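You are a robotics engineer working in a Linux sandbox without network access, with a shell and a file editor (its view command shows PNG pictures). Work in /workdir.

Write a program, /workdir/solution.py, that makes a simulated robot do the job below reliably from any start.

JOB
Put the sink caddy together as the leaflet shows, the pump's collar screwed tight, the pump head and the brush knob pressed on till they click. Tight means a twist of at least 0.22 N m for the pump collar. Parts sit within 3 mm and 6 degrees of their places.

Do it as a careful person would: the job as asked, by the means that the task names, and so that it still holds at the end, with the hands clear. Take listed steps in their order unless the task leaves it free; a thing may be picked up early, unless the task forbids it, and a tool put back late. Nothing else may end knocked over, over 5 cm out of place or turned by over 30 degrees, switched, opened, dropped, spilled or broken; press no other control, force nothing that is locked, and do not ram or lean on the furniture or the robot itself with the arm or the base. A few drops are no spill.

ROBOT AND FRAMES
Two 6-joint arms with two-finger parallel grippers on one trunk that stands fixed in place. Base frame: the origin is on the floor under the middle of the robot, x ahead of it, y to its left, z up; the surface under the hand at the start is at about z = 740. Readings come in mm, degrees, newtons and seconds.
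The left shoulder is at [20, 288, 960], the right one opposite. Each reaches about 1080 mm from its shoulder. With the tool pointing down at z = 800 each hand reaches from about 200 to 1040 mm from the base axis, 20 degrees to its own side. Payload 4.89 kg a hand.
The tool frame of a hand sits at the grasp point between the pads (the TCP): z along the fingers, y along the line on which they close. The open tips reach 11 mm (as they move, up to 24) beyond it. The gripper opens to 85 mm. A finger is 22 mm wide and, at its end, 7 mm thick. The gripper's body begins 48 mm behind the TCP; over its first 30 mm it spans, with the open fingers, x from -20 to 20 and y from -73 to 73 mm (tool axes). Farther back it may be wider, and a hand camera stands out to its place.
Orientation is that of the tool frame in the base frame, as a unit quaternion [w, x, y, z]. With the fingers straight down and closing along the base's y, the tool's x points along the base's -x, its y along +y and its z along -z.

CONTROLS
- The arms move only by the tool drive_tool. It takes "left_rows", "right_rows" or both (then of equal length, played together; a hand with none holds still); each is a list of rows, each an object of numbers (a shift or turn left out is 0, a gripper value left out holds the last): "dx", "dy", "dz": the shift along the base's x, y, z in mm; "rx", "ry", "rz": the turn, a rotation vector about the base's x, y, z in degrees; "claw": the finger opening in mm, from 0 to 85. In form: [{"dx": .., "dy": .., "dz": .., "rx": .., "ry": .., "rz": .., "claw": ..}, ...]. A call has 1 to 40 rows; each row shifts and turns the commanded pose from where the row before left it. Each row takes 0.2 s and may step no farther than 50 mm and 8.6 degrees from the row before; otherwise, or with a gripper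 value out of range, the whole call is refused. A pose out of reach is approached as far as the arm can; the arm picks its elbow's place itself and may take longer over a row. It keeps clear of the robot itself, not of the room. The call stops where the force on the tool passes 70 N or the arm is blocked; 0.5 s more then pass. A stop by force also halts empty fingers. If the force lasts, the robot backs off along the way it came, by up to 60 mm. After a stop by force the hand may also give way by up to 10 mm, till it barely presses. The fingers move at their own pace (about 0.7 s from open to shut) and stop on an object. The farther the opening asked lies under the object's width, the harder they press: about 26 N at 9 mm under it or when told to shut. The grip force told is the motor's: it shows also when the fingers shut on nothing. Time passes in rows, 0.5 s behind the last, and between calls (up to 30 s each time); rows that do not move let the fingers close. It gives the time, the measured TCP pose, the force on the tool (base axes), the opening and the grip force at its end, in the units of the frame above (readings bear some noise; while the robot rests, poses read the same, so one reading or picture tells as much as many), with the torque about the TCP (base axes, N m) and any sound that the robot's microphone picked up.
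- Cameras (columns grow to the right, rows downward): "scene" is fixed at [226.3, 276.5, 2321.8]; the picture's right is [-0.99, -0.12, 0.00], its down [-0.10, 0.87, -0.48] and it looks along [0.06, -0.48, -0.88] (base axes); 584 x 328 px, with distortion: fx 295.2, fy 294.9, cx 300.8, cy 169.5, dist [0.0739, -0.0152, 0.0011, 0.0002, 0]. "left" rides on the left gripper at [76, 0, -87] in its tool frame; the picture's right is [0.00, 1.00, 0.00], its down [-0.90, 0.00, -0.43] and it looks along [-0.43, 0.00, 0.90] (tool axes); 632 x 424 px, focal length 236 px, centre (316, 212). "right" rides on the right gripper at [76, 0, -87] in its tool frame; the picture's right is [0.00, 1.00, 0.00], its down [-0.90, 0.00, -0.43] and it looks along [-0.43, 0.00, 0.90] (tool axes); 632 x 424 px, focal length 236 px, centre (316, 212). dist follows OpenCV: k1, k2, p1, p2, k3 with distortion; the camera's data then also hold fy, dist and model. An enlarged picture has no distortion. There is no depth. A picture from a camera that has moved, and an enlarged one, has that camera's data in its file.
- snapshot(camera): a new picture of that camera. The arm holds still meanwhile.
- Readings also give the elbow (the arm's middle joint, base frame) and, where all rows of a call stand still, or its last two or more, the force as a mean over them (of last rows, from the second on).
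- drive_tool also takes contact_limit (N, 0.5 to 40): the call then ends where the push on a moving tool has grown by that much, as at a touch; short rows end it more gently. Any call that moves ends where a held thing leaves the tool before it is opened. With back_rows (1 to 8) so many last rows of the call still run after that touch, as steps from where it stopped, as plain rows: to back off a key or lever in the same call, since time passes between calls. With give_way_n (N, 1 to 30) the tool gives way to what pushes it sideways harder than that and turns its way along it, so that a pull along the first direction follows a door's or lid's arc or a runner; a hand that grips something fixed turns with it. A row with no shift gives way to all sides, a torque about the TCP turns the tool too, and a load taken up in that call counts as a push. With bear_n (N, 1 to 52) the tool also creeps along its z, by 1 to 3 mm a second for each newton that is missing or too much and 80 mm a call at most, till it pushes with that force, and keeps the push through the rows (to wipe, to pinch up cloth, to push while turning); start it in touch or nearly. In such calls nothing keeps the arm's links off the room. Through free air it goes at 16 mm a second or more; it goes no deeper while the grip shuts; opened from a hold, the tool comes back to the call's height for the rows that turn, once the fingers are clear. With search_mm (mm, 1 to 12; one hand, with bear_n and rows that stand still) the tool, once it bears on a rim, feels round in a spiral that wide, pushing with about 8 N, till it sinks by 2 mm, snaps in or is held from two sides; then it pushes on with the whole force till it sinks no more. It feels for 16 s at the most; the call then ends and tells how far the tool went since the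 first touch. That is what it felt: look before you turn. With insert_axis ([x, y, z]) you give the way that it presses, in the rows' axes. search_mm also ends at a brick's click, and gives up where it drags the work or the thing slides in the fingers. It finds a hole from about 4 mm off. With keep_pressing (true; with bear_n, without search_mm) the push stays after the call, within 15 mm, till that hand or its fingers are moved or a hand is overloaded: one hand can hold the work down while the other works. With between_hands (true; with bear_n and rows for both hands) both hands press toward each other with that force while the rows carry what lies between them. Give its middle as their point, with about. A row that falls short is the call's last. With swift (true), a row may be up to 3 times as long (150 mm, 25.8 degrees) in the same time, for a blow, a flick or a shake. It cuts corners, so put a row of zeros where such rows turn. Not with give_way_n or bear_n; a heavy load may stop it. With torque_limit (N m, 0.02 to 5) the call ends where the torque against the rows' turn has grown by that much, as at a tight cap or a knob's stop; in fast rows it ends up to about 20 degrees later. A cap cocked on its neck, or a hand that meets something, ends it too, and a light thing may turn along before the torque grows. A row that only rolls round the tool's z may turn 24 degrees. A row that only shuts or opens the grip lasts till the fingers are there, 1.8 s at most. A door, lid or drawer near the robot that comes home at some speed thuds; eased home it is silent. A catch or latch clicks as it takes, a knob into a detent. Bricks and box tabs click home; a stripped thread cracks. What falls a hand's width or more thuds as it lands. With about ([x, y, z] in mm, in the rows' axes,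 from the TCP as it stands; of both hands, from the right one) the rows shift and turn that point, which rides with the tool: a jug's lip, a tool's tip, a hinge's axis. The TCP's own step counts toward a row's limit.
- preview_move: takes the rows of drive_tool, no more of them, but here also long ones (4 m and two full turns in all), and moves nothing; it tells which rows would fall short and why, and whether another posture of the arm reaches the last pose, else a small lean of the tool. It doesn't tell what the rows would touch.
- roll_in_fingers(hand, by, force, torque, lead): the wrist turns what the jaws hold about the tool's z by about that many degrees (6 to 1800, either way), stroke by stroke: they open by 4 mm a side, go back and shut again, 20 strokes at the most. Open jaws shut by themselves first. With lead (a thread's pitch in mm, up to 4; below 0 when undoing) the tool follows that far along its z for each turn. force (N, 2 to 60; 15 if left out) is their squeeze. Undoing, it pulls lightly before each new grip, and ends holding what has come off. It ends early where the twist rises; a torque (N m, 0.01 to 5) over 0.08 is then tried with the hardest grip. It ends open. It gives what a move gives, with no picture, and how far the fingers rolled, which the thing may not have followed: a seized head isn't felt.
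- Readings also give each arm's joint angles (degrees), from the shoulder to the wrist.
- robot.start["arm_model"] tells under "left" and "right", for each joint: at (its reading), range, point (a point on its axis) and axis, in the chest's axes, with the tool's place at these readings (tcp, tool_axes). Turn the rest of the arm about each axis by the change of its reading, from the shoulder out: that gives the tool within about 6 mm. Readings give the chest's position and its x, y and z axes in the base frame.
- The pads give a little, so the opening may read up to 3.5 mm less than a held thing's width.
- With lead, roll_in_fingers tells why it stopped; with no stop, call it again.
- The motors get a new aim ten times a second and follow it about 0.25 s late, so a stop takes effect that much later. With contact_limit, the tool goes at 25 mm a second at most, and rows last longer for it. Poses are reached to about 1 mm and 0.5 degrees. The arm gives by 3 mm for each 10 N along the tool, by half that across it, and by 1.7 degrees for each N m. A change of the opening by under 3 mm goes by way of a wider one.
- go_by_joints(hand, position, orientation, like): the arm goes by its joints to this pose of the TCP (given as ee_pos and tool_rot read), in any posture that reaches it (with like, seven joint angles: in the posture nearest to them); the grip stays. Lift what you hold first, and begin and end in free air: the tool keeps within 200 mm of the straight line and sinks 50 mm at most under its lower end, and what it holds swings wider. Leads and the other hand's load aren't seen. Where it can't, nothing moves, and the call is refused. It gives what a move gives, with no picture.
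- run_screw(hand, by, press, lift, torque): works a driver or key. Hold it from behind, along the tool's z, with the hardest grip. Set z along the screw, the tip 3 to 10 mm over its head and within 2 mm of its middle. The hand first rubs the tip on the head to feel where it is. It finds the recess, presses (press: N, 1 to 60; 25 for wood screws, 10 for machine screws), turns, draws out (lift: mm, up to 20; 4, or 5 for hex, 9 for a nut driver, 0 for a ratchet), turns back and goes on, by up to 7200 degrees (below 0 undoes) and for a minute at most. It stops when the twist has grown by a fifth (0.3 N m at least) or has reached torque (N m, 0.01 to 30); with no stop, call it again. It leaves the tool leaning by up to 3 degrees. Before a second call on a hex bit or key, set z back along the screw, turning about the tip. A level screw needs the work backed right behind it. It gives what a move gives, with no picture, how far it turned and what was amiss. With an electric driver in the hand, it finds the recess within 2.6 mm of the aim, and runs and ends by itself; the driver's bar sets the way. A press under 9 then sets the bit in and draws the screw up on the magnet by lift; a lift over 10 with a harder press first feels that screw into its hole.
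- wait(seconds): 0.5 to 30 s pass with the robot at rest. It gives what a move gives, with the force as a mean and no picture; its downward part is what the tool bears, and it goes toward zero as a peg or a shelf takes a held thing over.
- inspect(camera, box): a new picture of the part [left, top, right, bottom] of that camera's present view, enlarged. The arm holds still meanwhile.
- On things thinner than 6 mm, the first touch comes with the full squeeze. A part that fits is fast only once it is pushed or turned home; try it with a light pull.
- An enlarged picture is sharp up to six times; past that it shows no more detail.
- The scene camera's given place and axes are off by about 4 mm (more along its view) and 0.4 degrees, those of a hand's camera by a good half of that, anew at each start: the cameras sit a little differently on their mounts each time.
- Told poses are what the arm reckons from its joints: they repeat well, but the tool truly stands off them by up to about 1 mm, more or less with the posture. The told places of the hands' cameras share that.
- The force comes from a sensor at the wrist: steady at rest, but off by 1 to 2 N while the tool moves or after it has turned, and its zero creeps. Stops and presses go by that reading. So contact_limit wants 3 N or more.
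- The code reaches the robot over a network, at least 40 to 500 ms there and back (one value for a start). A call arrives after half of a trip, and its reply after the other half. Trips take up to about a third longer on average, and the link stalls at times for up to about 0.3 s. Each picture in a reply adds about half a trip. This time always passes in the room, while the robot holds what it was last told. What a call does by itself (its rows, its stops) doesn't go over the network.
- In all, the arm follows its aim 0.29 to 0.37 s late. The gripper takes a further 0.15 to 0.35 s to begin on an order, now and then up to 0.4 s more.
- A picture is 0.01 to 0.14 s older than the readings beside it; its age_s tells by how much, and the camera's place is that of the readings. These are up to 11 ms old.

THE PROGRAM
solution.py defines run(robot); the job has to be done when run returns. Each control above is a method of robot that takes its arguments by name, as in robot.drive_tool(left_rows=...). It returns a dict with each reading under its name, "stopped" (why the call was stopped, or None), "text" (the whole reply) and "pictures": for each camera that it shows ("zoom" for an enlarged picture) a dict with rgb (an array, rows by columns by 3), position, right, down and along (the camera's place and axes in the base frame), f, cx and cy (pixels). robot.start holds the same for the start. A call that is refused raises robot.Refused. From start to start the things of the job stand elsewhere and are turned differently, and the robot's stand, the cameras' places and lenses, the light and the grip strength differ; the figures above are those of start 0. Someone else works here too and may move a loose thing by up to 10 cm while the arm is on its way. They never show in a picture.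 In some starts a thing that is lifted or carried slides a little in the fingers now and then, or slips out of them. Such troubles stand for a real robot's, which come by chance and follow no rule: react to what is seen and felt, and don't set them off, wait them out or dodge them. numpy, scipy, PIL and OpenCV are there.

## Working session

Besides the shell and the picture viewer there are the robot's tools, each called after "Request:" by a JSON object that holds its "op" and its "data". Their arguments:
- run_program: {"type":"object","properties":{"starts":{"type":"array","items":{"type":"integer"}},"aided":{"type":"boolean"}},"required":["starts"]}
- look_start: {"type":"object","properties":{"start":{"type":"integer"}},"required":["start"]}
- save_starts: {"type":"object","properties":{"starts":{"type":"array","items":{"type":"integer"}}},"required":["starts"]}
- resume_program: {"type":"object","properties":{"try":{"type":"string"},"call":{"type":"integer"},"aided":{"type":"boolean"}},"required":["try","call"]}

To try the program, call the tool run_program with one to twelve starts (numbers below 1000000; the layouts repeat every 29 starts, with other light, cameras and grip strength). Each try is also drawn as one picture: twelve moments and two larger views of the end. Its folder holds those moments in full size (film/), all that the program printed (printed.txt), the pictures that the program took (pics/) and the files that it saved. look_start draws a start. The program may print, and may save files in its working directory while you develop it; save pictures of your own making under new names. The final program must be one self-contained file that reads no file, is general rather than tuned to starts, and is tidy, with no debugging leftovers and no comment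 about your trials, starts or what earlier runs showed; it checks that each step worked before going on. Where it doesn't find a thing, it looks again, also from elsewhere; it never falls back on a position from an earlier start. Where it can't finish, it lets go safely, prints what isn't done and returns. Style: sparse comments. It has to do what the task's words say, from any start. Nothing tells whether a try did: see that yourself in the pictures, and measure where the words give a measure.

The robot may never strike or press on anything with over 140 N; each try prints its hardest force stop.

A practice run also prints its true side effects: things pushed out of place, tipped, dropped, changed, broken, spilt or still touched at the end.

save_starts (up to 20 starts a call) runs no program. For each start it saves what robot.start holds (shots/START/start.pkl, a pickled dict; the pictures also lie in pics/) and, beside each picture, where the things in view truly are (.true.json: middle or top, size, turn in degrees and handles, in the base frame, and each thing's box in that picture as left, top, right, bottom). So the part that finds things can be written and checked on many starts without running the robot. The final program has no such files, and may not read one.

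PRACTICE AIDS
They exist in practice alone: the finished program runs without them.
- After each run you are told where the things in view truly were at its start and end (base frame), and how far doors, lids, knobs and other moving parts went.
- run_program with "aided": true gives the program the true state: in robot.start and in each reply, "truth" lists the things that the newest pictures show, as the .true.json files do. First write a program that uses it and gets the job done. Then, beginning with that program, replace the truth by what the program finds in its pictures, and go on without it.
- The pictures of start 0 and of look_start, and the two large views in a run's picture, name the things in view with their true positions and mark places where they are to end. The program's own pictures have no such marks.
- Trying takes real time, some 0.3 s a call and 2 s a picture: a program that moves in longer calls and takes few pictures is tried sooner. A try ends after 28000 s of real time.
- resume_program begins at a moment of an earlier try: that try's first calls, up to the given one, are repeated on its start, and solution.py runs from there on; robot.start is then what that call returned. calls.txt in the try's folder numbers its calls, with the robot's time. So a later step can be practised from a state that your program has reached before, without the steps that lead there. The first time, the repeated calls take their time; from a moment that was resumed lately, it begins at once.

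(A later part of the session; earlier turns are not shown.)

```bash
cd /workdir && ls && wc -l src/* && cat src/j_job.py
```

```text
__pycache__
a0.txt
a1.txt
build.sh
cal.pkl
cal.py
cal2.py
cases
cases.py
collect.py
dev.py
devlog.py
e1.py
e2.py
e3.py
e4.py
ed.py
explib.py
fail10.pkl
fail11.pkl
fail2.pkl
fail3.pkl
fail4.pkl
fail5.pkl
fail6.pkl
fail7.pkl
fail8.pkl
fail9.pkl
lg.sh
lib0.py
mock.py
mont.py
mounts.pkl
o.png
o1.png
o1.txt
o2.png
o2.txt
o3.png
ortho.py
par.sh
pics
ref.pkl
runs
shots
sm.sh
solution.py
src
src_v1
start0
sub.py
sv.py
t1.py
t10.py
t11.py
t12.py
t13.py
t14.py
t15.py
t16.py
t17.py
t18.py
t19.py
t2.py
t20.py
t21.py
t22.py
t23.py
t24.py
t25.py
t26.py
t27.py
t28.py
t29.py
t3.py
t30.py
t31.py
t32.py
t33.py
t34.py
t4.py
t5.py
t6.py
t7.py
t8.py
t9.py
tr.py
truthpose.py
view
x1.py
  217 src/a_geom.py
   78 src/b_parts.py
   51 src/c_hand.py
  176 src/d_view.py
  155 src/e_fit.py
  143 src/f_arm.py
  105 src/g_scene.py
   80 src/g_scene2.py
  212 src/h_plan.py
  495 src/j_job.py
 1712 total


# ---------------------------------------------------------------- the job

# Places and leans of the right hand from which the table is surveyed; the left hand's are their mirror images.
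SURVEY = ((490, -130, 15), (650, -110, 16), (800, -110, 25), (800, -350, 25), (650, -350, 16), (500, -360, 15))
SURVEY_SHIFTS = ((0, 0, 0), (-60, 50, -30), (-15, -60, 25))
SURVEY_BOXES = {-1: (20, 25, 350, 246), 1: (282, 25, 612, 246)}
FINDING_ORDER = 'caddy rack fin bottle brush knob grid head seal piston cup barrel collar spring'.split()
IN_RACK = {'fin': Pose((25, -30, 22)), 'barrel': Pose((25, 30, 22))}
HOPS = [0 * X] + [way * r * turn(Z, a) @ X for r, step in ((1.1, 60), (2.2, 36))
                  for a in range(0, 180, step) for way in (1, -1)]
PITCH, THREAD, NUDGE, TWIST = 3, 9, 1.5, 0.3
TRIES = 9


def credible(name, quality):
    return quality > (0.27 if name == 'spring' else 0.36)


class Job:
    def __init__(self, robot):
        self.robot = robot
        self.arms = [Arm(robot, 'left'), Arm(robot, 'right')]
        self.scene = Scene()
        self.poses = self.scene.poses
        self.done, self.fastened, self.mirages = [], set(), []
        self.shifts, self.tries = cycle(SURVEY_SHIFTS), Counter()
        self.origin = self.fresh = None

    # ------------------------------------------------------------ moving

    def use(self, arm):
        if arm is not self.arm:
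            self.park(self.arm)
            self.arm, self.fresh = arm, None

    def use_nearer(self, name):
        self.use(self.arms[int(self.poses[name].p[1] < 0)])

    def park(self, arm):
        self.travel(Pose(np.array([390, -440, 1060]) * arm.mirror, turn(Y, -15) @ DOWN), arm)

    def travel(self, goal, arm=None):
        arm = arm or self.arm
        route = plan_route(self.scene, arm, goal)
        if route is None:
            raise Trouble(f'no clear way for the {arm.side} hand')
        arm.follow(route, 20 if arm.holding else 45)

    def rise(self, room):
        """Lifts the hand until it, and what it holds, has that much room."""
        arm = self.arm
        tools = arm.pose + np.arange(0, 160, 4)[:, None] * Z
        left = arm.posture(tools)[0]
        gap = np.where(left > min(left[0], 0) - 6, clearance(self.scene, arm, tools), -np.inf)
        arm.move(tools[np.minimum(gap, room).argmax()], 7)

    def withdraw(self):
        arm = self.arm
        arm.let_go(arm.opening + RELEASE)
        tools = stack([arm.pose.back(d) for d in range(0, STAND_OFF + 1, 10)])
        gap = clearance(self.scene, arm, tools)
        arm.move(tools[np.cumprod(gap > min(gap[0], 0) - 3).sum() - 1], 8)
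        self.rise(20)
        arm.set_fingers(OPEN)

    # ------------------------------------------------------------ looking

    def survey(self):
        views, shift = [], next(self.shifts)
        for arm in sorted(self.arms, key=lambda arm: arm is not self.arm):
            self.use(arm)
            own = []
            for x, y, lean in SURVEY:
                places = np.linspace((x, y, 1045), (x - 100, y, 1085), 5) + shift
                tools = Pose(places * arm.mirror, turn(Y, -lean) @ DOWN)
                tools = tools[(clearance(self.scene, arm, tools) > 15) & (arm.posture(tools)[0] > 0)]
                boxes = [box for side, box in SURVEY_BOXES.items()
                         if cell_of(places[0] * arm.mirror + (120, 110 * side, 0), self.scene.inland) > -60]
                if boxes and len(tools):
                    self.travel(tools[0])
                    if arm.calibration < 0.88:
                        arm.calibrate()
                    own += [arm.view(arm.picture(box)) for box in boxes]
            tints_seen = [view.table_tint for view in own if view.table_tint is not None]
            arm.table_tint = np.median(tints_seen, 0) if tints_seen else None
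            for view in own:
                view.camera = view.tool @ arm.mount
            views += own
        return views

    def find(self, name, views, expected):
        """The likeliest pose of a thing in the survey's pictures; places that were disproved count for less."""
        def rated(fits):
            return [(quality - 0.3 * self.disproved(name, pose), pose) for quality, pose in fits]

        likely = [self.poses['rack'] @ IN_RACK[name]] if name in IN_RACK and 'rack' in self.poses else []
        found = [(0.4, guess) for guess in likely]
        if self.tries[name] > 1 and STEPS[name].parent in self.poses and name != 'spring':
            likely.append(self.seat(name))
        found += [track(name, guess, best_views(views, name, guess, self.poses), self.poses) for guess in likely]
        found, rounds = rated(found), sightings(self.scene, name, views, expected)
        while best_of(found)[0] < 0.55 and (fits := next(rounds, None)) is not None:
            found += rated(fits)
        quality, pose = best_of(found)
        return pose if quality > 0.35 else None

    def in_place(self, name, views, others):
        pose = others[name]
        seen_from = best_views(views, name, pose, others)
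        quality, now = refine(name, pose, level_frame(name, pose), seen_from, others, (2, 2, 1, 0, 0, 1))
        return quality > 0.5 and length(now.p - pose.p) < 3

    def take_stock(self):
        """Looks over the whole table and finds every thing that is not where it was last seen."""
        views = self.survey()
        before = dict(self.poses)
        for name in before:
            if name not in self.done and not self.in_place(name, views, before):
                del self.poses[name]
        if 'caddy' not in self.poses:
            for name in self.done:
                del self.poses[name]
        for name in FINDING_ORDER:
            if name in ('caddy', 'brush'):
                self.scene.map(views)
            pose = None if name in self.poses else self.find(name, views, before.get(name))
            if name == 'caddy' and name not in self.poses and name in before:
                move = Pose() if pose is None else pose @ before[name].inv()
                self.poses.update({seated: move @ before[seated] for seated in (name, *self.done)})
            if pose is not None:
                self.poses[name] = pose
        self.scene.map(views)

    def look(self, name, earlier, slant=30):
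        for tool in viewpoints(self.scene, self.arm, name, earlier, slant):
            route = plan_route(self.scene, self.arm, tool)
            if route is not None:
                self.arm.follow(route)
                return self.arm.view_of(self.poses[name].apply(SHAPES[name].skin), 16)
        raise Trouble(f'cannot get a view of the {name}')

    def disproved(self, name, pose):
        return sum(other == name and length(place - pose.p) < 12 for other, place in self.mirages)

    def forget(self, name):
        """Gives up the place of a thing; a fitted part, which may have moved with the caddy, gets a second chance."""
        self.mirages.append((name, self.poses[name].p))
        if name in self.done and self.disproved(name, self.poses[name]) > 1:
            self.done.remove(name)
        if name not in self.done and (name != 'caddy' or not self.done):
            del self.poses[name]

    def measure(self, name):
        """Takes close pictures of a thing from several sides and fits its pose to them."""
        views = [self.look(name, [])]
        for _ in range(2):
            views.append(self.look(name, views))
            quality, pose = track(name, self.poses[name], views[-2:], self.poses)
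            if credible(name, quality * self.scene.apart(name, pose, views[-2:])):
                self.poses[name], self.fresh = pose, name
                return views[-2:]
        self.forget(name)
        raise Trouble(f'the {name} is not where it was')

    def look_at_held(self, around=np.zeros((0, 3)), bumped=False):
        arm, name = self.arm, self.arm.holding
        view = arm.view_of(np.r_[(arm.pose @ arm.in_hand).apply(SHAPES[name].skin), around], 10)
        quality, pose = track_held(name, view.tool @ arm.in_hand, view, self.poses, bumped)
        if quality > 0.2:
            arm.in_hand = view.tool.inv() @ pose
        view.held = {name: view.tool @ arm.in_hand}
        return view

    def shift_seen(self, name, view):
        """How far one picture shows a thing off its known place; None if it is not about there."""
        pose = self.poses[name]
        if not sights([view], name, pose, self.poses, 300):
            return np.zeros(3)
        quality, now = refine(name, pose, level_frame(name, pose), [view], self.poses, (3, 3, 0.2, 0, 0, 0))
        return now.p - pose.p if credible(name, quality + 0.08) and length(now.p - pose.p) < 3 else None

    # ------------------------------------------------------------ carrying

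    def take(self, name, start, grasp):
        arm, tool = self.arm, start.tool[grasp]
        arm.set_fingers(start.opening[grasp])
        self.travel(tool.back(STAND_OFF))
        if self.shift_seen(name, arm.view_of(self.poses[name].apply(SHAPES[name].skin), 16)) is None:
            raise Trouble(f'the {name} has moved')
        if arm.feel(tool, 6, 3) and length(arm.pose.p - tool.p) > 2.5:
            raise Trouble(f'the hand met something on its way to the {name}')
        if length(arm.pose.p - tool.p) > 0.8:
            arm.move(tool)
        in_hand = arm.pose.inv() @ start.part[grasp]
        arm.grip(name, start.width[grasp])
        arm.in_hand = in_hand + ((tool.inv() @ start.part[grasp]).p - in_hand.p) * Y
        self.origin = start.part[grasp]

    def lower(self, target, entry, slack, beyond):
        """Lowers the held part to within slack of the target, feeling for the way in where it is stopped."""
        arm = self.arm
        height, lowest, hops = entry + 4, np.inf, []
        centre = shift = np.zeros(3)
        for count in range(26):
            tool = target @ arm.in_hand.inv() + shift
            arm.move_exactly(tool + height * Z)
            touched = arm.feel(tool + -beyond * Z, 4)
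            left = arm.pose.p[2] - tool.p[2]
            if not touched or left < slack:
                return
            arm.move(arm.pose + 2.5 * Z)
            if count % 5 == 0:
                self.look_at_held(bumped=True)
            height = (arm.pose @ arm.in_hand).p[2] - target.p[2]
            if left < lowest - 2:
                lowest, centre, hops = left, shift, HOPS[:None if entry else 1]
            if not hops:
                break
            shift = centre + turn(Z, target.yaw) @ hops.pop(0)
        raise Trouble(f'the {arm.holding} does not go in')

    def set_down(self, target, entry=0):
        self.travel(target @ self.arm.in_hand.inv() + (entry + HOVER) * Z)
        self.look_at_held()
        self.lower(target, entry, 14, 1.5)
        self.leave()

    def leave(self):
        arm = self.arm
        if arm.holding:
            self.poses[arm.holding] = arm.pose @ arm.in_hand
        self.withdraw()

    # ------------------------------------------------------------ fitting

    def mooring(self, name):
        return FAST[name] if name in self.fastened else (STEPS[name].parent, STEPS[name].seat)

    def seat(self, name):
        parent, place = self.mooring(name)
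        x, y, _ = self.poses[parent].apply(place)
        z = level_of(parent) + place[2]
        return Pose((x, y, z), turn(Z, self.poses['grid' if name == 'fin' else 'caddy'].yaw))

    def insert(self, name, target, drop):
        arm, step = self.arm, STEPS[name]
        self.travel(target @ arm.in_hand.inv() + (step.entry + HOVER) * Z)
        mouth = self.poses[step.parent].apply(SHAPES[step.parent].skin)
        distance = length(mouth - self.seat(name).p - step.entry * Z)
        view = self.look_at_held(mouth[distance < distance.min() + (65 if step.parent == 'caddy' else 40)])
        shift = self.shift_seen(step.parent, view)
        if shift is None and self.shift_seen('caddy', view) is None:
            raise Trouble('the caddy has moved')
        if shift is not None:
            target += shift / 2
        if self.scene.gap(*arm.balls(target @ arm.in_hand.inv() + drop * Z, arm.opening)).min() < -4:
            raise Trouble(f'the {name} has slid too far in the fingers')
        arm.sounds.clear()
        if step.snaps:
            self.lower(target, step.entry, step.entry - 2.3, 0)
            self.press(target)
        else:
            slack = 4.5 if name == 'collar' else max(0.35 * step.entry - drop, 4.5)
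            self.lower(target + drop * Z, step.entry - drop, slack, 0 if drop else 1.5)
        self.poses[name] = arm.pose @ arm.in_hand + -drop * Z
        if name == 'collar':
            self.screw()
        self.withdraw()

    def press(self, target):
        """Presses the held part ever harder until it clicks, and then fully home."""
        arm, forces = self.arm, [13, 18, 25]
        home = arm.pose + (target.p - (arm.pose @ arm.in_hand).p) * Z

        def push(force):
            arm.feel(home + -force * Z, force, 0.8)
            arm.move(arm.pose + 0.5 * Z)

        while arm.holding not in self.fastened and not any('snap' in s or 'click' in s for s in arm.sounds):
            if not forces:
                raise Trouble(f'the {arm.holding} does not click')
            push(forces.pop(0))
        self.fastened.add(arm.holding)
        push(14)

    def screw(self):
        """Turns the held collar down its thread, stroke by stroke, until the twist is high enough."""
        arm, centre, first = self.arm, self.poses['collar'].p, self.arm.pose
        width = arm.width
        thread = np.clip(centre[2] - self.seat('collar').p[2] + THREAD, 1, THREAD)

        def at(degrees, sunk):
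            return first.turned(turn(-Z, degrees), centre) + -min(sunk, thread) * Z

        def limit(way):
            tools = stack([at(way * degrees, thread) for degrees in range(10, 130, 10)])
            gap = self.scene.gap(*arm.balls(tools, width + RELEASE), ['collar']).min(1)
            return way * 10 * np.cumprod((arm.posture(tools)[0] > 3) & (gap > 0)).sum()

        low, high = limit(-1), limit(1)
        free_run = (thread - 2) * 360 / PITCH
        now, turned, stopped = 0.0, 0.0, False
        for _ in range(120):
            sunk = min(turned * PITCH / 360, thread - 1)
            if now > high - (20 if stopped else 12):
                arm.let_go(width + RELEASE)
                arm.follow([at(a, sunk) for a in np.linspace(now, low, int(abs(now - low) / 8) + 2)[1:]])
                now = low
            if stopped:
                if self.tighten(centre, width, min(high - now, 28)):
                    self.fastened.add('collar')
                    return
                way, stopped = 0, False
            else:
                if not arm.holding:
                    arm.move_exactly(at(now, sunk))
                    arm.grip('collar', width)
                swift = turned < free_run - 10
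                way = min(high - now, free_run - turned if swift else 45)
                steps = np.linspace(0, way, int(way / (8 if swift else 1.3)) + 2)[1:]
                stopped = arm.follow([at(now + a, sunk + a * PITCH / 360) for a in steps],
                                     torque_limit=0.4 if swift else 0.13)
            way = wrap(-rotvec(arm.pose.R @ at(now + way / 2, 0).R.T)[2]) + way / 2
            now, turned = now + way, turned + way
            self.poses['collar'] = Pose(centre - min(turned * PITCH / 360, thread) * Z)
            if turned > free_run + 1000:
                break
        raise Trouble('the collar does not get tight')

    def tighten(self, centre, width, degrees):
        """Nudges the collar on; the twist is the wrist's torque less what it reads with the fingers open."""
        arm = self.arm
        arm.let_go(width + RELEASE)
        arm.drive([{}] * 3)
        idle = arm.moment[2]
        arm.grip('collar', width)
        for _ in range(int(degrees / NUDGE)):
            arm.follow([arm.pose.turned(turn(-Z, NUDGE), centre)])
            if arm.moment[2] - idle > TWIST + 0.03:
                break
        loaded = arm.moment[2]
        arm.let_go(width + RELEASE)
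        arm.drive([{}] * 3)
        return loaded - arm.moment[2] > TWIST

    def sits(self, name, leeway=1):
        """Whether a part, as last seen, is in its place."""
        step, pose, seat, middle = STEPS[name], self.poses[name], self.seat(name), SHAPES[name].height / 2 * Z
        off, lean = (pose.apply(middle) - seat.apply(middle)) / leeway, angle(pose.axis, Z)
        return (length(off[:2]) < {'piston': 1.1, 'brush': 1.7}.get(name, 2.2) and abs(off[2]) < 2.2
                and (min(lean, 180 - lean) if step.reversible else lean) < 4.5 * leeway
                and (not step.period or abs(wrap(pose.yaw - seat.yaw, step.period)) < 4.5 * leeway))

    def check(self, name):
        """Whether a part sits in its place, as seen from close by."""
        parent = self.mooring(name)[0]
        if name == 'spring':
            del self.poses[name]
            view = self.look(parent, [], 0)
            self.measure(parent)
            if coil_shows(self.poses[parent], view) < 0.06:
                raise Trouble('the spring is not in the barrel')
            self.poses[name] = self.seat(name)
            return True
        views = self.measure(name)
        pose = self.poses[parent]
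        quality, pose = refine(parent, pose, Pose(pose.p), views, self.poses, (2, 2, 0, 0, 0, 0))
        if quality > 0.5:
            self.poses[parent] = pose
        return self.sits(name, 1.25 if self.tries[name] > 3 else 1)

    def carry(self, name, place):
        """One carry toward a place, which is asked for anew as things are measured; tells whether it got there."""
        parent, fitting, arms = self.mooring(name)[0], place == self.seat, self.arms
        for measured in (False, True):
            target = place(name)
            cost, *plan = plan_transfer(self.scene, self.arms, name, target, arms)
            if not np.isfinite(cost):
                self.use_nearer(name)
                self.measure(name)
                raise Trouble(f'no way to grasp the {name}')
            start, goal, grasp = plan
            if not measured:
                self.use(start.arm)
                arms = [start.arm]
                if fitting and goal.pose is target and self.fresh != parent and not self.sits(name, 6):
                    self.measure(parent)
                self.measure(name)
        self.take(name, start, grasp)
        if name in self.fastened:
            self.arm.feel(goal.tool[grasp] + (self.arm.pose.p - goal.tool[grasp].p) * Z, 6)
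            self.press(target)
            self.leave()
        elif name == 'collar' and length(self.poses[name].p - target.p + 6 * Z) < 7:
            self.screw()
            self.withdraw()
        else:
            del self.poses[name]
            self.rise(16)
            self.look_at_held()
            if fitting and goal.pose is target:
                self.insert(name, goal.part[grasp], goal.drop[grasp])
            else:
                self.set_down(goal.part[grasp])
        return goal.pose is target

    def in_the_way(self, name):
        """A loose part that lies on the named one, in its place, or so near that the fingers cannot get at it."""
        def graspable(part, *ignore):
            return any(np.isfinite(Reach(self.scene, arm, part, self.poses[part], ignore=ignore).cost).any()
                       for arm in self.arms)

        loose = [other for other in STEPS if other != name and other in self.poses and other not in self.done]
        ends = stack([self.poses[name], self.seat(name)])
        P = (ends[:, None] + np.arange(4, 70, 5)[:, None] * Z).apply(SHAPES[name].skin)
        for other in loose:
            if SHAPES[other].distance(self.poses[other].local(P)).min() < -1.5:
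                return other
        if not graspable(name):
            return next((other for other in loose if graspable(name, other) and graspable(other)), None)

    def aside(self, name):
        return resting(name, turn(Y, STEPS[name].rests[0]), free_spots(self.scene, self.arms, name)[0])

    def advance(self, name):
        """Brings a part one move nearer to its place; tells whether it is seen to sit there."""
        if 'caddy' not in self.poses:
            raise Trouble('the caddy is not in sight')
        if name not in self.poses:
            self.poses[name] = self.seat(name)
        if self.sits(name, 2) and (name in self.fastened or name not in FAST):
            self.use_nearer(name)
            if self.check(name):
                return True
        if self.in_the_way(name):
            self.use_nearer(name)
            self.measure(name)
        other = self.in_the_way(name)
        if other:
            self.carry(other, self.aside)
        return not other and self.carry(name, self.seat) and self.check(name)

    def recover(self):
        """Puts back what the hand holds and gets the hand clear."""
        arm = self.arm
        self.fresh = None
        if arm.holding and arm.opening < arm.width - 4:
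            self.poses.pop(arm.holding, None)
            arm.holding = None
        if arm.holding and arm.holding not in self.poses:
            with suppress(Trouble):
                self.rise(16)
                self.set_down(self.origin, 40 * (arm.holding in IN_RACK))
        self.leave()

    def work(self, in_doubt):
        """Fits the missing parts in their order; tells whether all are in."""
        while len(self.done) < len(STEPS):
            name = next(name for name in STEPS if name not in self.done)
            self.tries[name] += 1
            if self.tries[name] > TRIES:
                return False
            try:
                if in_doubt:
                    self.take_stock()
                in_doubt = False
                if self.advance(name):
                    self.done.append(name)
            except (Trouble, self.robot.Refused) as trouble:
                print(f'{name}: {trouble}')
                in_doubt = True
                with suppress(Trouble):
                    self.recover()
        return True

    def assemble(self):
        self.scene.map([arm.view(self.robot.start['pictures'][arm.side]) for arm in self.arms])
        self.park(self.arms[1])
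        if self.work(True):
            self.done = [name for name in self.done if not STEPS[name].snaps]
            self.work(False)
        self.park(self.arm)


def run(robot):
    job = Job(robot)
    try:
        job.assemble()
    except (Trouble, robot.Refused) as trouble:
        print(trouble)
    missing = [name for name in STEPS if name not in job.done]
    print(f'not done: {", ".join(missing)}' if missing else 'done')
```

```bash
cd /workdir && cat src/b_parts.py src/h_plan.py
```

```text
# ---------------------------------------------------------------- the parts

SHAPES = {
    'caddy': Shape([block(120, 41.8, 0, 3.4, seen=False), block(120, 41.8, 3.4, 31.4)],
                   [rim(27.1, 27.1, 0, 31.4, (-83.1, 0)), bore(29.2, 31.4, at=(-12, 0)),
                    rim(41.2, 33.2, 0, 31.4, (73.1, 0))],
                   [block(27.1, 27.1, 11, 200, at=(-83.1, 0)), lathe((29.2, 11), (29.2, 200), at=(-12, 0)),
                    block(41.2, 33.2, 11, 200, at=(73.1, 0))]),
    'rack': Shape([block(54.8, 59.8, 0, 21.5), lathe((8, 21.5), (8, 60), at=(25, 30)),
                   block(2.5, 24, 22, 36, at=(18.7, -30), seen=False),
                   block(2.5, 24, 22, 36, at=(31.3, -30), seen=False)],
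                  [bore(7, 21.5, at=(-27.5, y)) for y in (-30, 30)]),
    'bottle': Shape([Solid([(z, 26 - cut, 26 - cut, 5.8 - cut) for z, cut in
                            ((0, 4), (4, 0), (82.8, 0), (85.5, 0.7), (87.4, 2.7), (88.2, 5.3))]),
                     lathe((13.8, 88.2), (13.8, 107.5), (13.3, 108))], [bore(10.35, 107.85)]),
    'seal': Shape([lathe((13.3, 0), (14.25, 0.8), (14.25, 7.2), (13.3, 8))], [bore(11.03, 8)]),
    'barrel': Shape([lathe((3.1, 0), (3.1, 47), (9.85, 52.5), (9.85, 100)),
                     lathe((14.15, 100), (14.15, 103.5), (13.65, 104))],
                    [bore(7.9, 104), bore(6.7, 102.8), bore(6.7, 55)], [lathe((6.9, 50), (6.9, 200))]),
    'spring': Shape([lathe((5.55, 0), (5.55, 33.5))]),
    'piston': Shape([lathe((5.5, 0), (6.25, 0.8), (6.25, 14)), lathe((4.5, 14), (4.5, 49), (3.5, 50))]),
    'collar': Shape([lathe((18.3, 0), (18.3, 26.3), (18, 26.4), (18, 29))],
                    [bore(18.05, 29), bore(6, 29), bore(18.1, 0, facing=-Z), bore(15, 0, facing=-Z)]),
    'head': Shape([lathe((13, 0), (13, 19.8), (10.8, 22)),
                   Solid([(z, 4.5 - cut, 14 - cut, 0) for z, cut in ((13.6, 1.2), (14.8, 0), (19, 0), (20.2, 1.2))],
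                         at=(0, -26))]),
    'cup': Shape([lathe((26.9, 0), (27.85, 0.9), (27.85, 36.2))], [bore(27.75, 36.2), bore(25.8, 36.2)],
                 [lathe((25.8, 4), (25.8, 200))]),
    'brush': Shape([lathe((21.5, 0), (21.5, 23.5), seen=False),
                    lathe((21.5, 23.5), (22.55, 24.5), (22.55, 43.3), (19.5, 46.5)),
                    lathe((6, 46.5), (6, 57), (4.7, 58.4))]),
    'knob': Shape([lathe((13, 0), (12, 14), (18, 22.7), (18, 36.6), (16.4, 40.4), (10, 44.5), (3, 46))]),
    'grid': Shape([block(39.9, 31.8, 0, 3), block(38, 29, 3, 6.4, seen=False),
                   block(1.6, 26, 3, 32, at=(6.4, 0)), block(1.6, 26, 3, 32, at=(-6.4, 0))],
                  [rim(1.6, 26, 0, 32, (x, 0)) for x in (-6.4, 6.4)]
                  + [rim(13.1, 1.5, 0, 6.4, (x, y)) for x in (-24.5, 24.5) for y in (-27, 0, 27)]),
    'fin': Shape([Solid([(z, 2.9, b, 0) for z, b in
                         ((0, 29.7), (59.6, 29.7), (65.3, 28.6), (70.2, 25.3), (73.5, 20.4), (74.6, 14.7))])]),
}


class Fitting:
    """How a part goes in: on which parent and where, and how it may be held and laid down.

    entry: height over the seat where it meets the parent; drop: height from which it may be let go;
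    period: turn about its axis after which it looks the same, 0 if round;
    holds: level, width and heading of each line on which the fingers may close;
    rests: tilts in which it can stay on the table.
    """

    def __init__(self, parent, seat, entry, drop, holds, rests=(0, 90), period=0, reversible=False, snaps=False):
        self.parent, self.seat, self.entry, self.drop, self.holds = parent, np.array(seat, float), entry, drop, holds
        self.rests, self.period, self.reversible, self.snaps = rests, period, reversible, snaps


STEPS = {
    'bottle': Fitting('caddy', (-83.1, 0, 11), 21, 0, [(70, 52, 90), (50, 52, 90)], period=90),
    'seal': Fitting('bottle', (0, 0, 108), 0, 0, [(5.2, 28, 90)], reversible=True),
    'barrel': Fitting('bottle', (0, 0, 16), 100, 46, [(102, 28, 90), (84, 19, 90), (70, 19, 90)], (84, 180)),
    'spring': Fitting('barrel', (0, 0, 55), 49, 38, [(27, 11.1, 90)], reversible=True),
    'piston': Fitting('barrel', (0, 0, 89), 15, 0, [(40, 9, 90), (31, 9, 90)], (0, 93)),
    'collar': Fitting('barrel', (0, 0, 87), 52, 0, [(16, 36.5, 90)], (0, 90, 180)),
    'head': Fitting('piston', (0, 0, 39), 11, 0, [(12, 26, a) for a in (0, 180, 20, -20, 160, 200)],
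                    (0, 90, 180), period=360, snaps=True),
    'cup': Fitting('caddy', (-12, 0, 11), 21, 6, [(29.5, 56, 90), (18, 56, 90)], (0, 90, 180)),
    'brush': Fitting('cup', (0, 0, 4), 32, 6, [(37, 45, 90), (53, 12, 90)]),
    'knob': Fitting('brush', (0, 0, 46), 12, 0, [(29.5, 35.5, 90)], (0, 90, 77), snaps=True),
    'grid': Fitting('caddy', (73.1, 0, 11), 21, 6, [(22, 16, 0), (27, 52, 90)], (0, 90, 138, 180), period=180),
    'fin': Fitting('grid', (0, 0, 3), 29, 6, [(60, 5.8, 0), (48, 60, 90)], (90,), period=180),
}
# Where parts sit once they are fast, counted from a part that is then still in sight.
FAST = {'collar': ('bottle', (0, 0, 94)), 'head': ('collar', (0, 0, 50)), 'knob': ('cup', (0, 0, 50))}


def level_of(name):
    return level_of(STEPS[name].parent) + STEPS[name].seat[2] if name in STEPS else TABLE


# ---------------------------------------------------------------- planning

# Places on a pad that may take a part: offset from its middle, distance from its tip, cost.
PAD_SPOTS = ((0, 12, 0), (0, 7, 0.2), (0, 3.6, 1), (7, 3.4, 1.6), (-7, 3.4, 1.6))
SPARE_OPENINGS = ((22, 0), (13, 0.15), (7, 0.8))
RELEASE, HOVER, STAND_OFF, ALOFT = 8, 15, 60, TABLE + 145


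def opened(grasp, width, spare):
    balls = hand_balls(round(min(width + spare, OPEN)))
    return grasp.apply(balls[:, :3]), balls


@lru_cache(None)
def grasps_of(name):
    """Tool poses in the part's frame, their widths and their costs."""
    shape, found = SHAPES[name], []
    for (level, width, across), pitch, (x, bite, cost) in product(STEPS[name].holds, range(-165, 181, 15), PAD_SPOTS):
        R = turn(Z, across - 90) @ turn(Y, pitch) @ DOWN
        grasp = Pose(level * Z - R @ (x, 0, tip_reach(width) - bite), R)
        P, balls = opened(grasp, width, 0)
        shut = shape.distance(P) - balls[:, 3] - balls[:, 4] + 1.6
        P, balls = opened(stack([grasp.back(d) for d in (0, 12, 24)]), width, RELEASE)
        if min(shut.min(), (shape.distance(P) - balls[:, 3] - balls[:, 4]).min()) > 0:
            found.append((grasp, width, cost + 0.3 * STEPS[name].holds.index((level, width, across)) ** 0.5))
    grasps, widths, costs = zip(*found)
    return stack(grasps), np.array(widths), np.array(costs)


def levelled(pose):
    """The pose of a round part, spun about its axis so that its y axis is level."""
    return Pose(pose.p, turn(Z, heading(pose.axis)) @ turn(Y, angle(pose.axis, Z)))


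def alike(name, pose):
    """All poses in which the part looks as it does in this one."""
    step = STEPS[name]
    turns = [Pose(R=turn(Z, a)) for a in range(0, 360, step.period or 15)]
    if step.reversible:
        turns += [flipped(name) @ spin for spin in turns]
    return (pose if step.period else levelled(pose)) @ stack(turns)


def crowding(gap, comfort):
    return np.where(gap < 0, np.inf, np.maximum(1 - gap / comfort, 0) ** 2)


class Reach:
    """For each grasp of a part in one pose: what it costs an arm, and with which tool pose and opening."""

    def __init__(self, scene, arm, name, pose, seat=False, ignore=()):
        step = STEPS[name]
        grasps, widths, costs = grasps_of(name)
        self.arm, self.pose = arm, pose
        parts = alike(name, pose)
        tools = parts[None] @ grasps[:, None]
        rise = step.entry + HOVER if seat else 50
        lifts = np.array([0, 6, 12, 20, 30, 38, 46, 70, rise] if seat else [0, 15])
        lifts = lifts[lifts <= rise]
        left, roll, _ = arm.posture(tools)
        left = np.min([left, arm.posture(tools + rise * Z)[0], arm.posture(tools.back(STAND_OFF))[0]], 0)
        tilt, askew = angle(tools.axis, -Z), abs(tools.R[..., 2, 1])
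        cost = (tilt / 35) ** 2 + (roll / 200) ** 2 + 4 * askew + crowding(left, 25) + costs[:, None] / 2
        cost[(tilt > 67) | (askew > 0.55)] = np.inf
        spare, drop = np.zeros(cost.shape), np.zeros(cost.shape)

        def gap(poses, opening):
            return scene.gap(*arm.balls(poses, min(opening, OPEN)), (name, *ignore))

        for width in set(widths):
            at = np.isfinite(cost) & (widths == width)[:, None]
            if at.any():
                tool, first = tools[at], np.flatnonzero(lifts <= (step.drop if seat else 0))
                shut = np.array([gap(tool + lift * Z, width).min(1) for lift in lifts])
                shut = np.minimum.accumulate(shut[::-1])[::-1][first]
                prices = 1.5 * crowding(shut, 4) + lifts[first, None] / 25
                drop[at], cost[at] = lifts[prices.argmin(0)], cost[at] + prices.min(0)
                at &= np.isfinite(cost)
            if at.any():
                tool = tools[at] + drop[at][:, None] * Z
                way = stack([tool.back(d) for d in (0, 15, 35, STAND_OFF)])
                choices = np.array([(RELEASE, 0)] if seat else SPARE_OPENINGS)
                gaps = np.array([gap(way, width + extra).min(0) for extra in choices[:, 0]])
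                prices = crowding(gaps.min(2), 4) + crowding(gaps[..., PAD_BALLS:].min(2), 12) + choices[:, 1:]
                spare[at], cost[at] = choices[prices.argmin(0), 0], cost[at] + prices.min(0)
        best = np.arange(len(cost)), cost.argmin(1)
        self.cost, self.tool, self.part = cost[best], tools[best], parts[best[1]]
        self.opening, self.drop, self.width = np.minimum(widths + spare[best], OPEN), drop[best], widths


def cheapest(starts, goals):
    """The best pair of reaches of one arm with a common grasp: cost, start, goal and grasp."""
    pairs = [((a.cost + b.cost).min(), a, b, (a.cost + b.cost).argmin())
             for a in starts for b in goals if a.arm is b.arm]
    return min(pairs, key=lambda pair: pair[0], default=(np.inf,))


def free_spots(scene, arms, name):
    room = scene.open_ground(name) - SHAPES[name].radius
    far = [length((GROUND * arm.mirror - ARM_BASE)[..., :2]) for arm in arms]
    spots = []
    for distance in (np.maximum(*far), *far):
        value = np.minimum(room, 70) - np.maximum(distance - 800, 0) / 3 - length(GROUND - scene.poses[name].p) / 40
        spots.append(GROUND.reshape(-1, 3)[np.where(room > 10, value, -np.inf).argmax()])
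        room = np.where(length(GROUND - spots[-1]) < 60, 0, room)
    return spots


def plan_transfer(scene, arms, name, seat, pickers):
    """The next carry that brings a part to its seat: straight there, or first to a free spot on the table."""
    step = STEPS[name]
    starts = [Reach(scene, arm, name, scene.poses[name]) for arm in pickers]
    goals = [Reach(scene, arm, name, seat, True) for arm in arms]
    direct = cheapest(starts, goals)
    if direct[0] < 8 or not any(np.isfinite(start.cost).any() for start in starts):
        return direct
    spots, stops, best = free_spots(scene, arms, name), [], direct
    for tilt in step.rests[:2]:
        yaws = range(0, 360 if tilt else step.period or 1, 45)
        for spot, yaw in product(spots, yaws):
            pose = resting(name, turn(Z, yaw) @ turn(Y, tilt), spot)
            stops.append(([Reach(scene, arm, name, pose) for arm in arms], 4 if tilt else 1))
        onward = [cheapest(stop, goals)[0] + price for stop, price in stops]
        onward = [min([cost] + [cheapest(stop, later)[0] + price + rest for (later, _), rest in zip(stops, onward)])
                  for (stop, price), cost in zip(stops, onward)]
        for (stop, _), rest in zip(stops, onward):
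            cost, *carry = cheapest(starts, stop)
            if cost + rest < best[0]:
                best = cost + rest, *carry
        if np.isfinite(best[0]):
            break
    return best


def clearance(scene, arm, tools):
    gap = scene.gap(*arm.balls(tools, arm.opening)).min(-1)
    if arm.holding:
        gap = np.minimum(gap, scene.gap((tools @ arm.in_hand).apply(thinned(SHAPES[arm.holding].skin, 90)), 0).min(-1))
    return gap


def plan_route(scene, arm, goal):
    """Poses that lead the tool to the goal, rising over what is in the way."""
    line = arm.between(arm.pose, goal, 14)
    lifts = np.arange(-216, 330, 12)
    zero = np.flatnonzero(lifts == 0)[0]
    tools = line[:, None] + lifts[:, None] * Z
    left = arm.posture(tools)[0]
    left -= (np.cumprod(left[:, zero] < 0) * left[:, zero])[:, None]
    comfort = 14 if arm.holding else 28
    straight = clearance(scene, arm, line)
    if left[:, zero].min() > -6 and straight.min() >= min(comfort, straight[0], straight[-1]) - 0.5:
        if length((goal.p - arm.pose.p)[:2]) < 70 or (not arm.holding and line.p[:, 2].min() > ALOFT - 10):
            return line[1:]
    z = tools.p[..., 2]
    usable = (left > -6) & (z > TABLE) & (z < TABLE + 380)
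    gap = np.full(z.shape, -100.0)
    gap[usable] = clearance(scene, arm, tools[usable])
    cost = 4 * np.maximum(1 - gap / comfort, 0) ** 2
    cost += (z - TABLE) / 300 if arm.holding else np.maximum(ALOFT - z, 0) / 60
    least = np.full((len(line), 1), 3.0)
    least[-2:] = min(3, straight[-1] - 1)
    least[:4] = np.minimum(least[:4], straight[0] - 1)
    cost = np.where(gap < least, 1e6, cost + 0.15)

    total, came = np.where(lifts == 0, 0, np.inf), []
    for column in cost:
        climb = np.cumsum(column) - column / 2
        ways = total[:, None] + abs(climb - climb[:, None]) + (column + column[:, None]) / 2
        came.append(ways.argmin(0))
        total = ways.min(0)
    if total[zero] >= 1e6:
        return None
    route, level = [], zero
    for k in reversed(range(len(line))):
        route.append(tools[k, level])
        if came[k][level] != level:
            level = came[k][level]
            route.append(tools[k, level])
    return route[-2::-1]


def viewpoints(scene, arm, name, earlier, slant):
    """Tool poses from which the hand's camera sees a part, from another side than in the earlier views."""
    P = scene.poses[name].apply(thinned(SHAPES[name].skin, 40))
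    middle = (P.min(0) + P.max(0)) / 2
    outward = heading(middle - ARM_BASE * arm.mirror)
    leans = (0, 0), (20, 0), (38, 0), (25, 60), (25, -60)
    turns = [arm.pose.R] + [turn(Z, outward + side) @ turn(Y, -lean) @ turn(Z, roll - side) @ DOWN
                            for (lean, side), roll in product(leans, (0, -55, 55, -110, 110, 160))]
    offsets = lattice((0, 42, 84), (0, -58, 58), 1.1 * SHAPES[name].radius + np.array([37, 62, 97, 132, 182, 252]))
    tools = stack([Pose(middle - R @ offset, R) for R in turns for offset in offsets])
    tools = tools[(arm.posture(tools)[0] > 2) & (tools.p[:, 2] < TABLE + 360)]
    cost = 2 * crowding(clearance(scene, arm, tools) - 8, 20)
    tools, cost = tools[np.isfinite(cost)], cost[np.isfinite(cost)]

    P = thinned(P[scene.gap_to_parts(P, 0, [name]) >= min(1, scene.gap_to_parts(P, 0, [name]).max())], 14)
    eyes, local = tools.apply(CAMERA.p), tools.local(P).reshape(-1, 3)
    q = CAMERA.local(local)
    hidden = hand_hides(local, arm.opening) | (abs(q[:, :2]) * FOCAL > 0.46 * PICTURE * q[:, 2:]).any(1)
    rays = P[:, None] + unit(eyes[:, None] - P)[:, :, None] * np.geomspace(5, 150, 14)[:, None]
    hidden = hidden.reshape(-1, len(P)) | (scene.gap_to_parts(rays, 0, [name]) < 0).any(2)

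    sight = eyes - middle
    turning = np.degrees(np.arccos(np.clip((np.einsum('nij,ij->n', tools.R, arm.pose.R) - 1) / 2, -1, 1)))
    cost += 6 * hidden.mean(1) + length(sight) / 120 + ((angle(sight, Z) - slant) / (5 + slant / 2)) ** 2
    cost += length(tools.p - arm.pose.p) / 400 + turning / 90 + np.maximum(ALOFT - tools.p[:, 2], 0) / 25
    for view in earlier:
        cost += np.maximum(32 - angle(sight, view.camera.p - middle), 0) / 6
    return tools[np.argsort(cost)[:6]]
```

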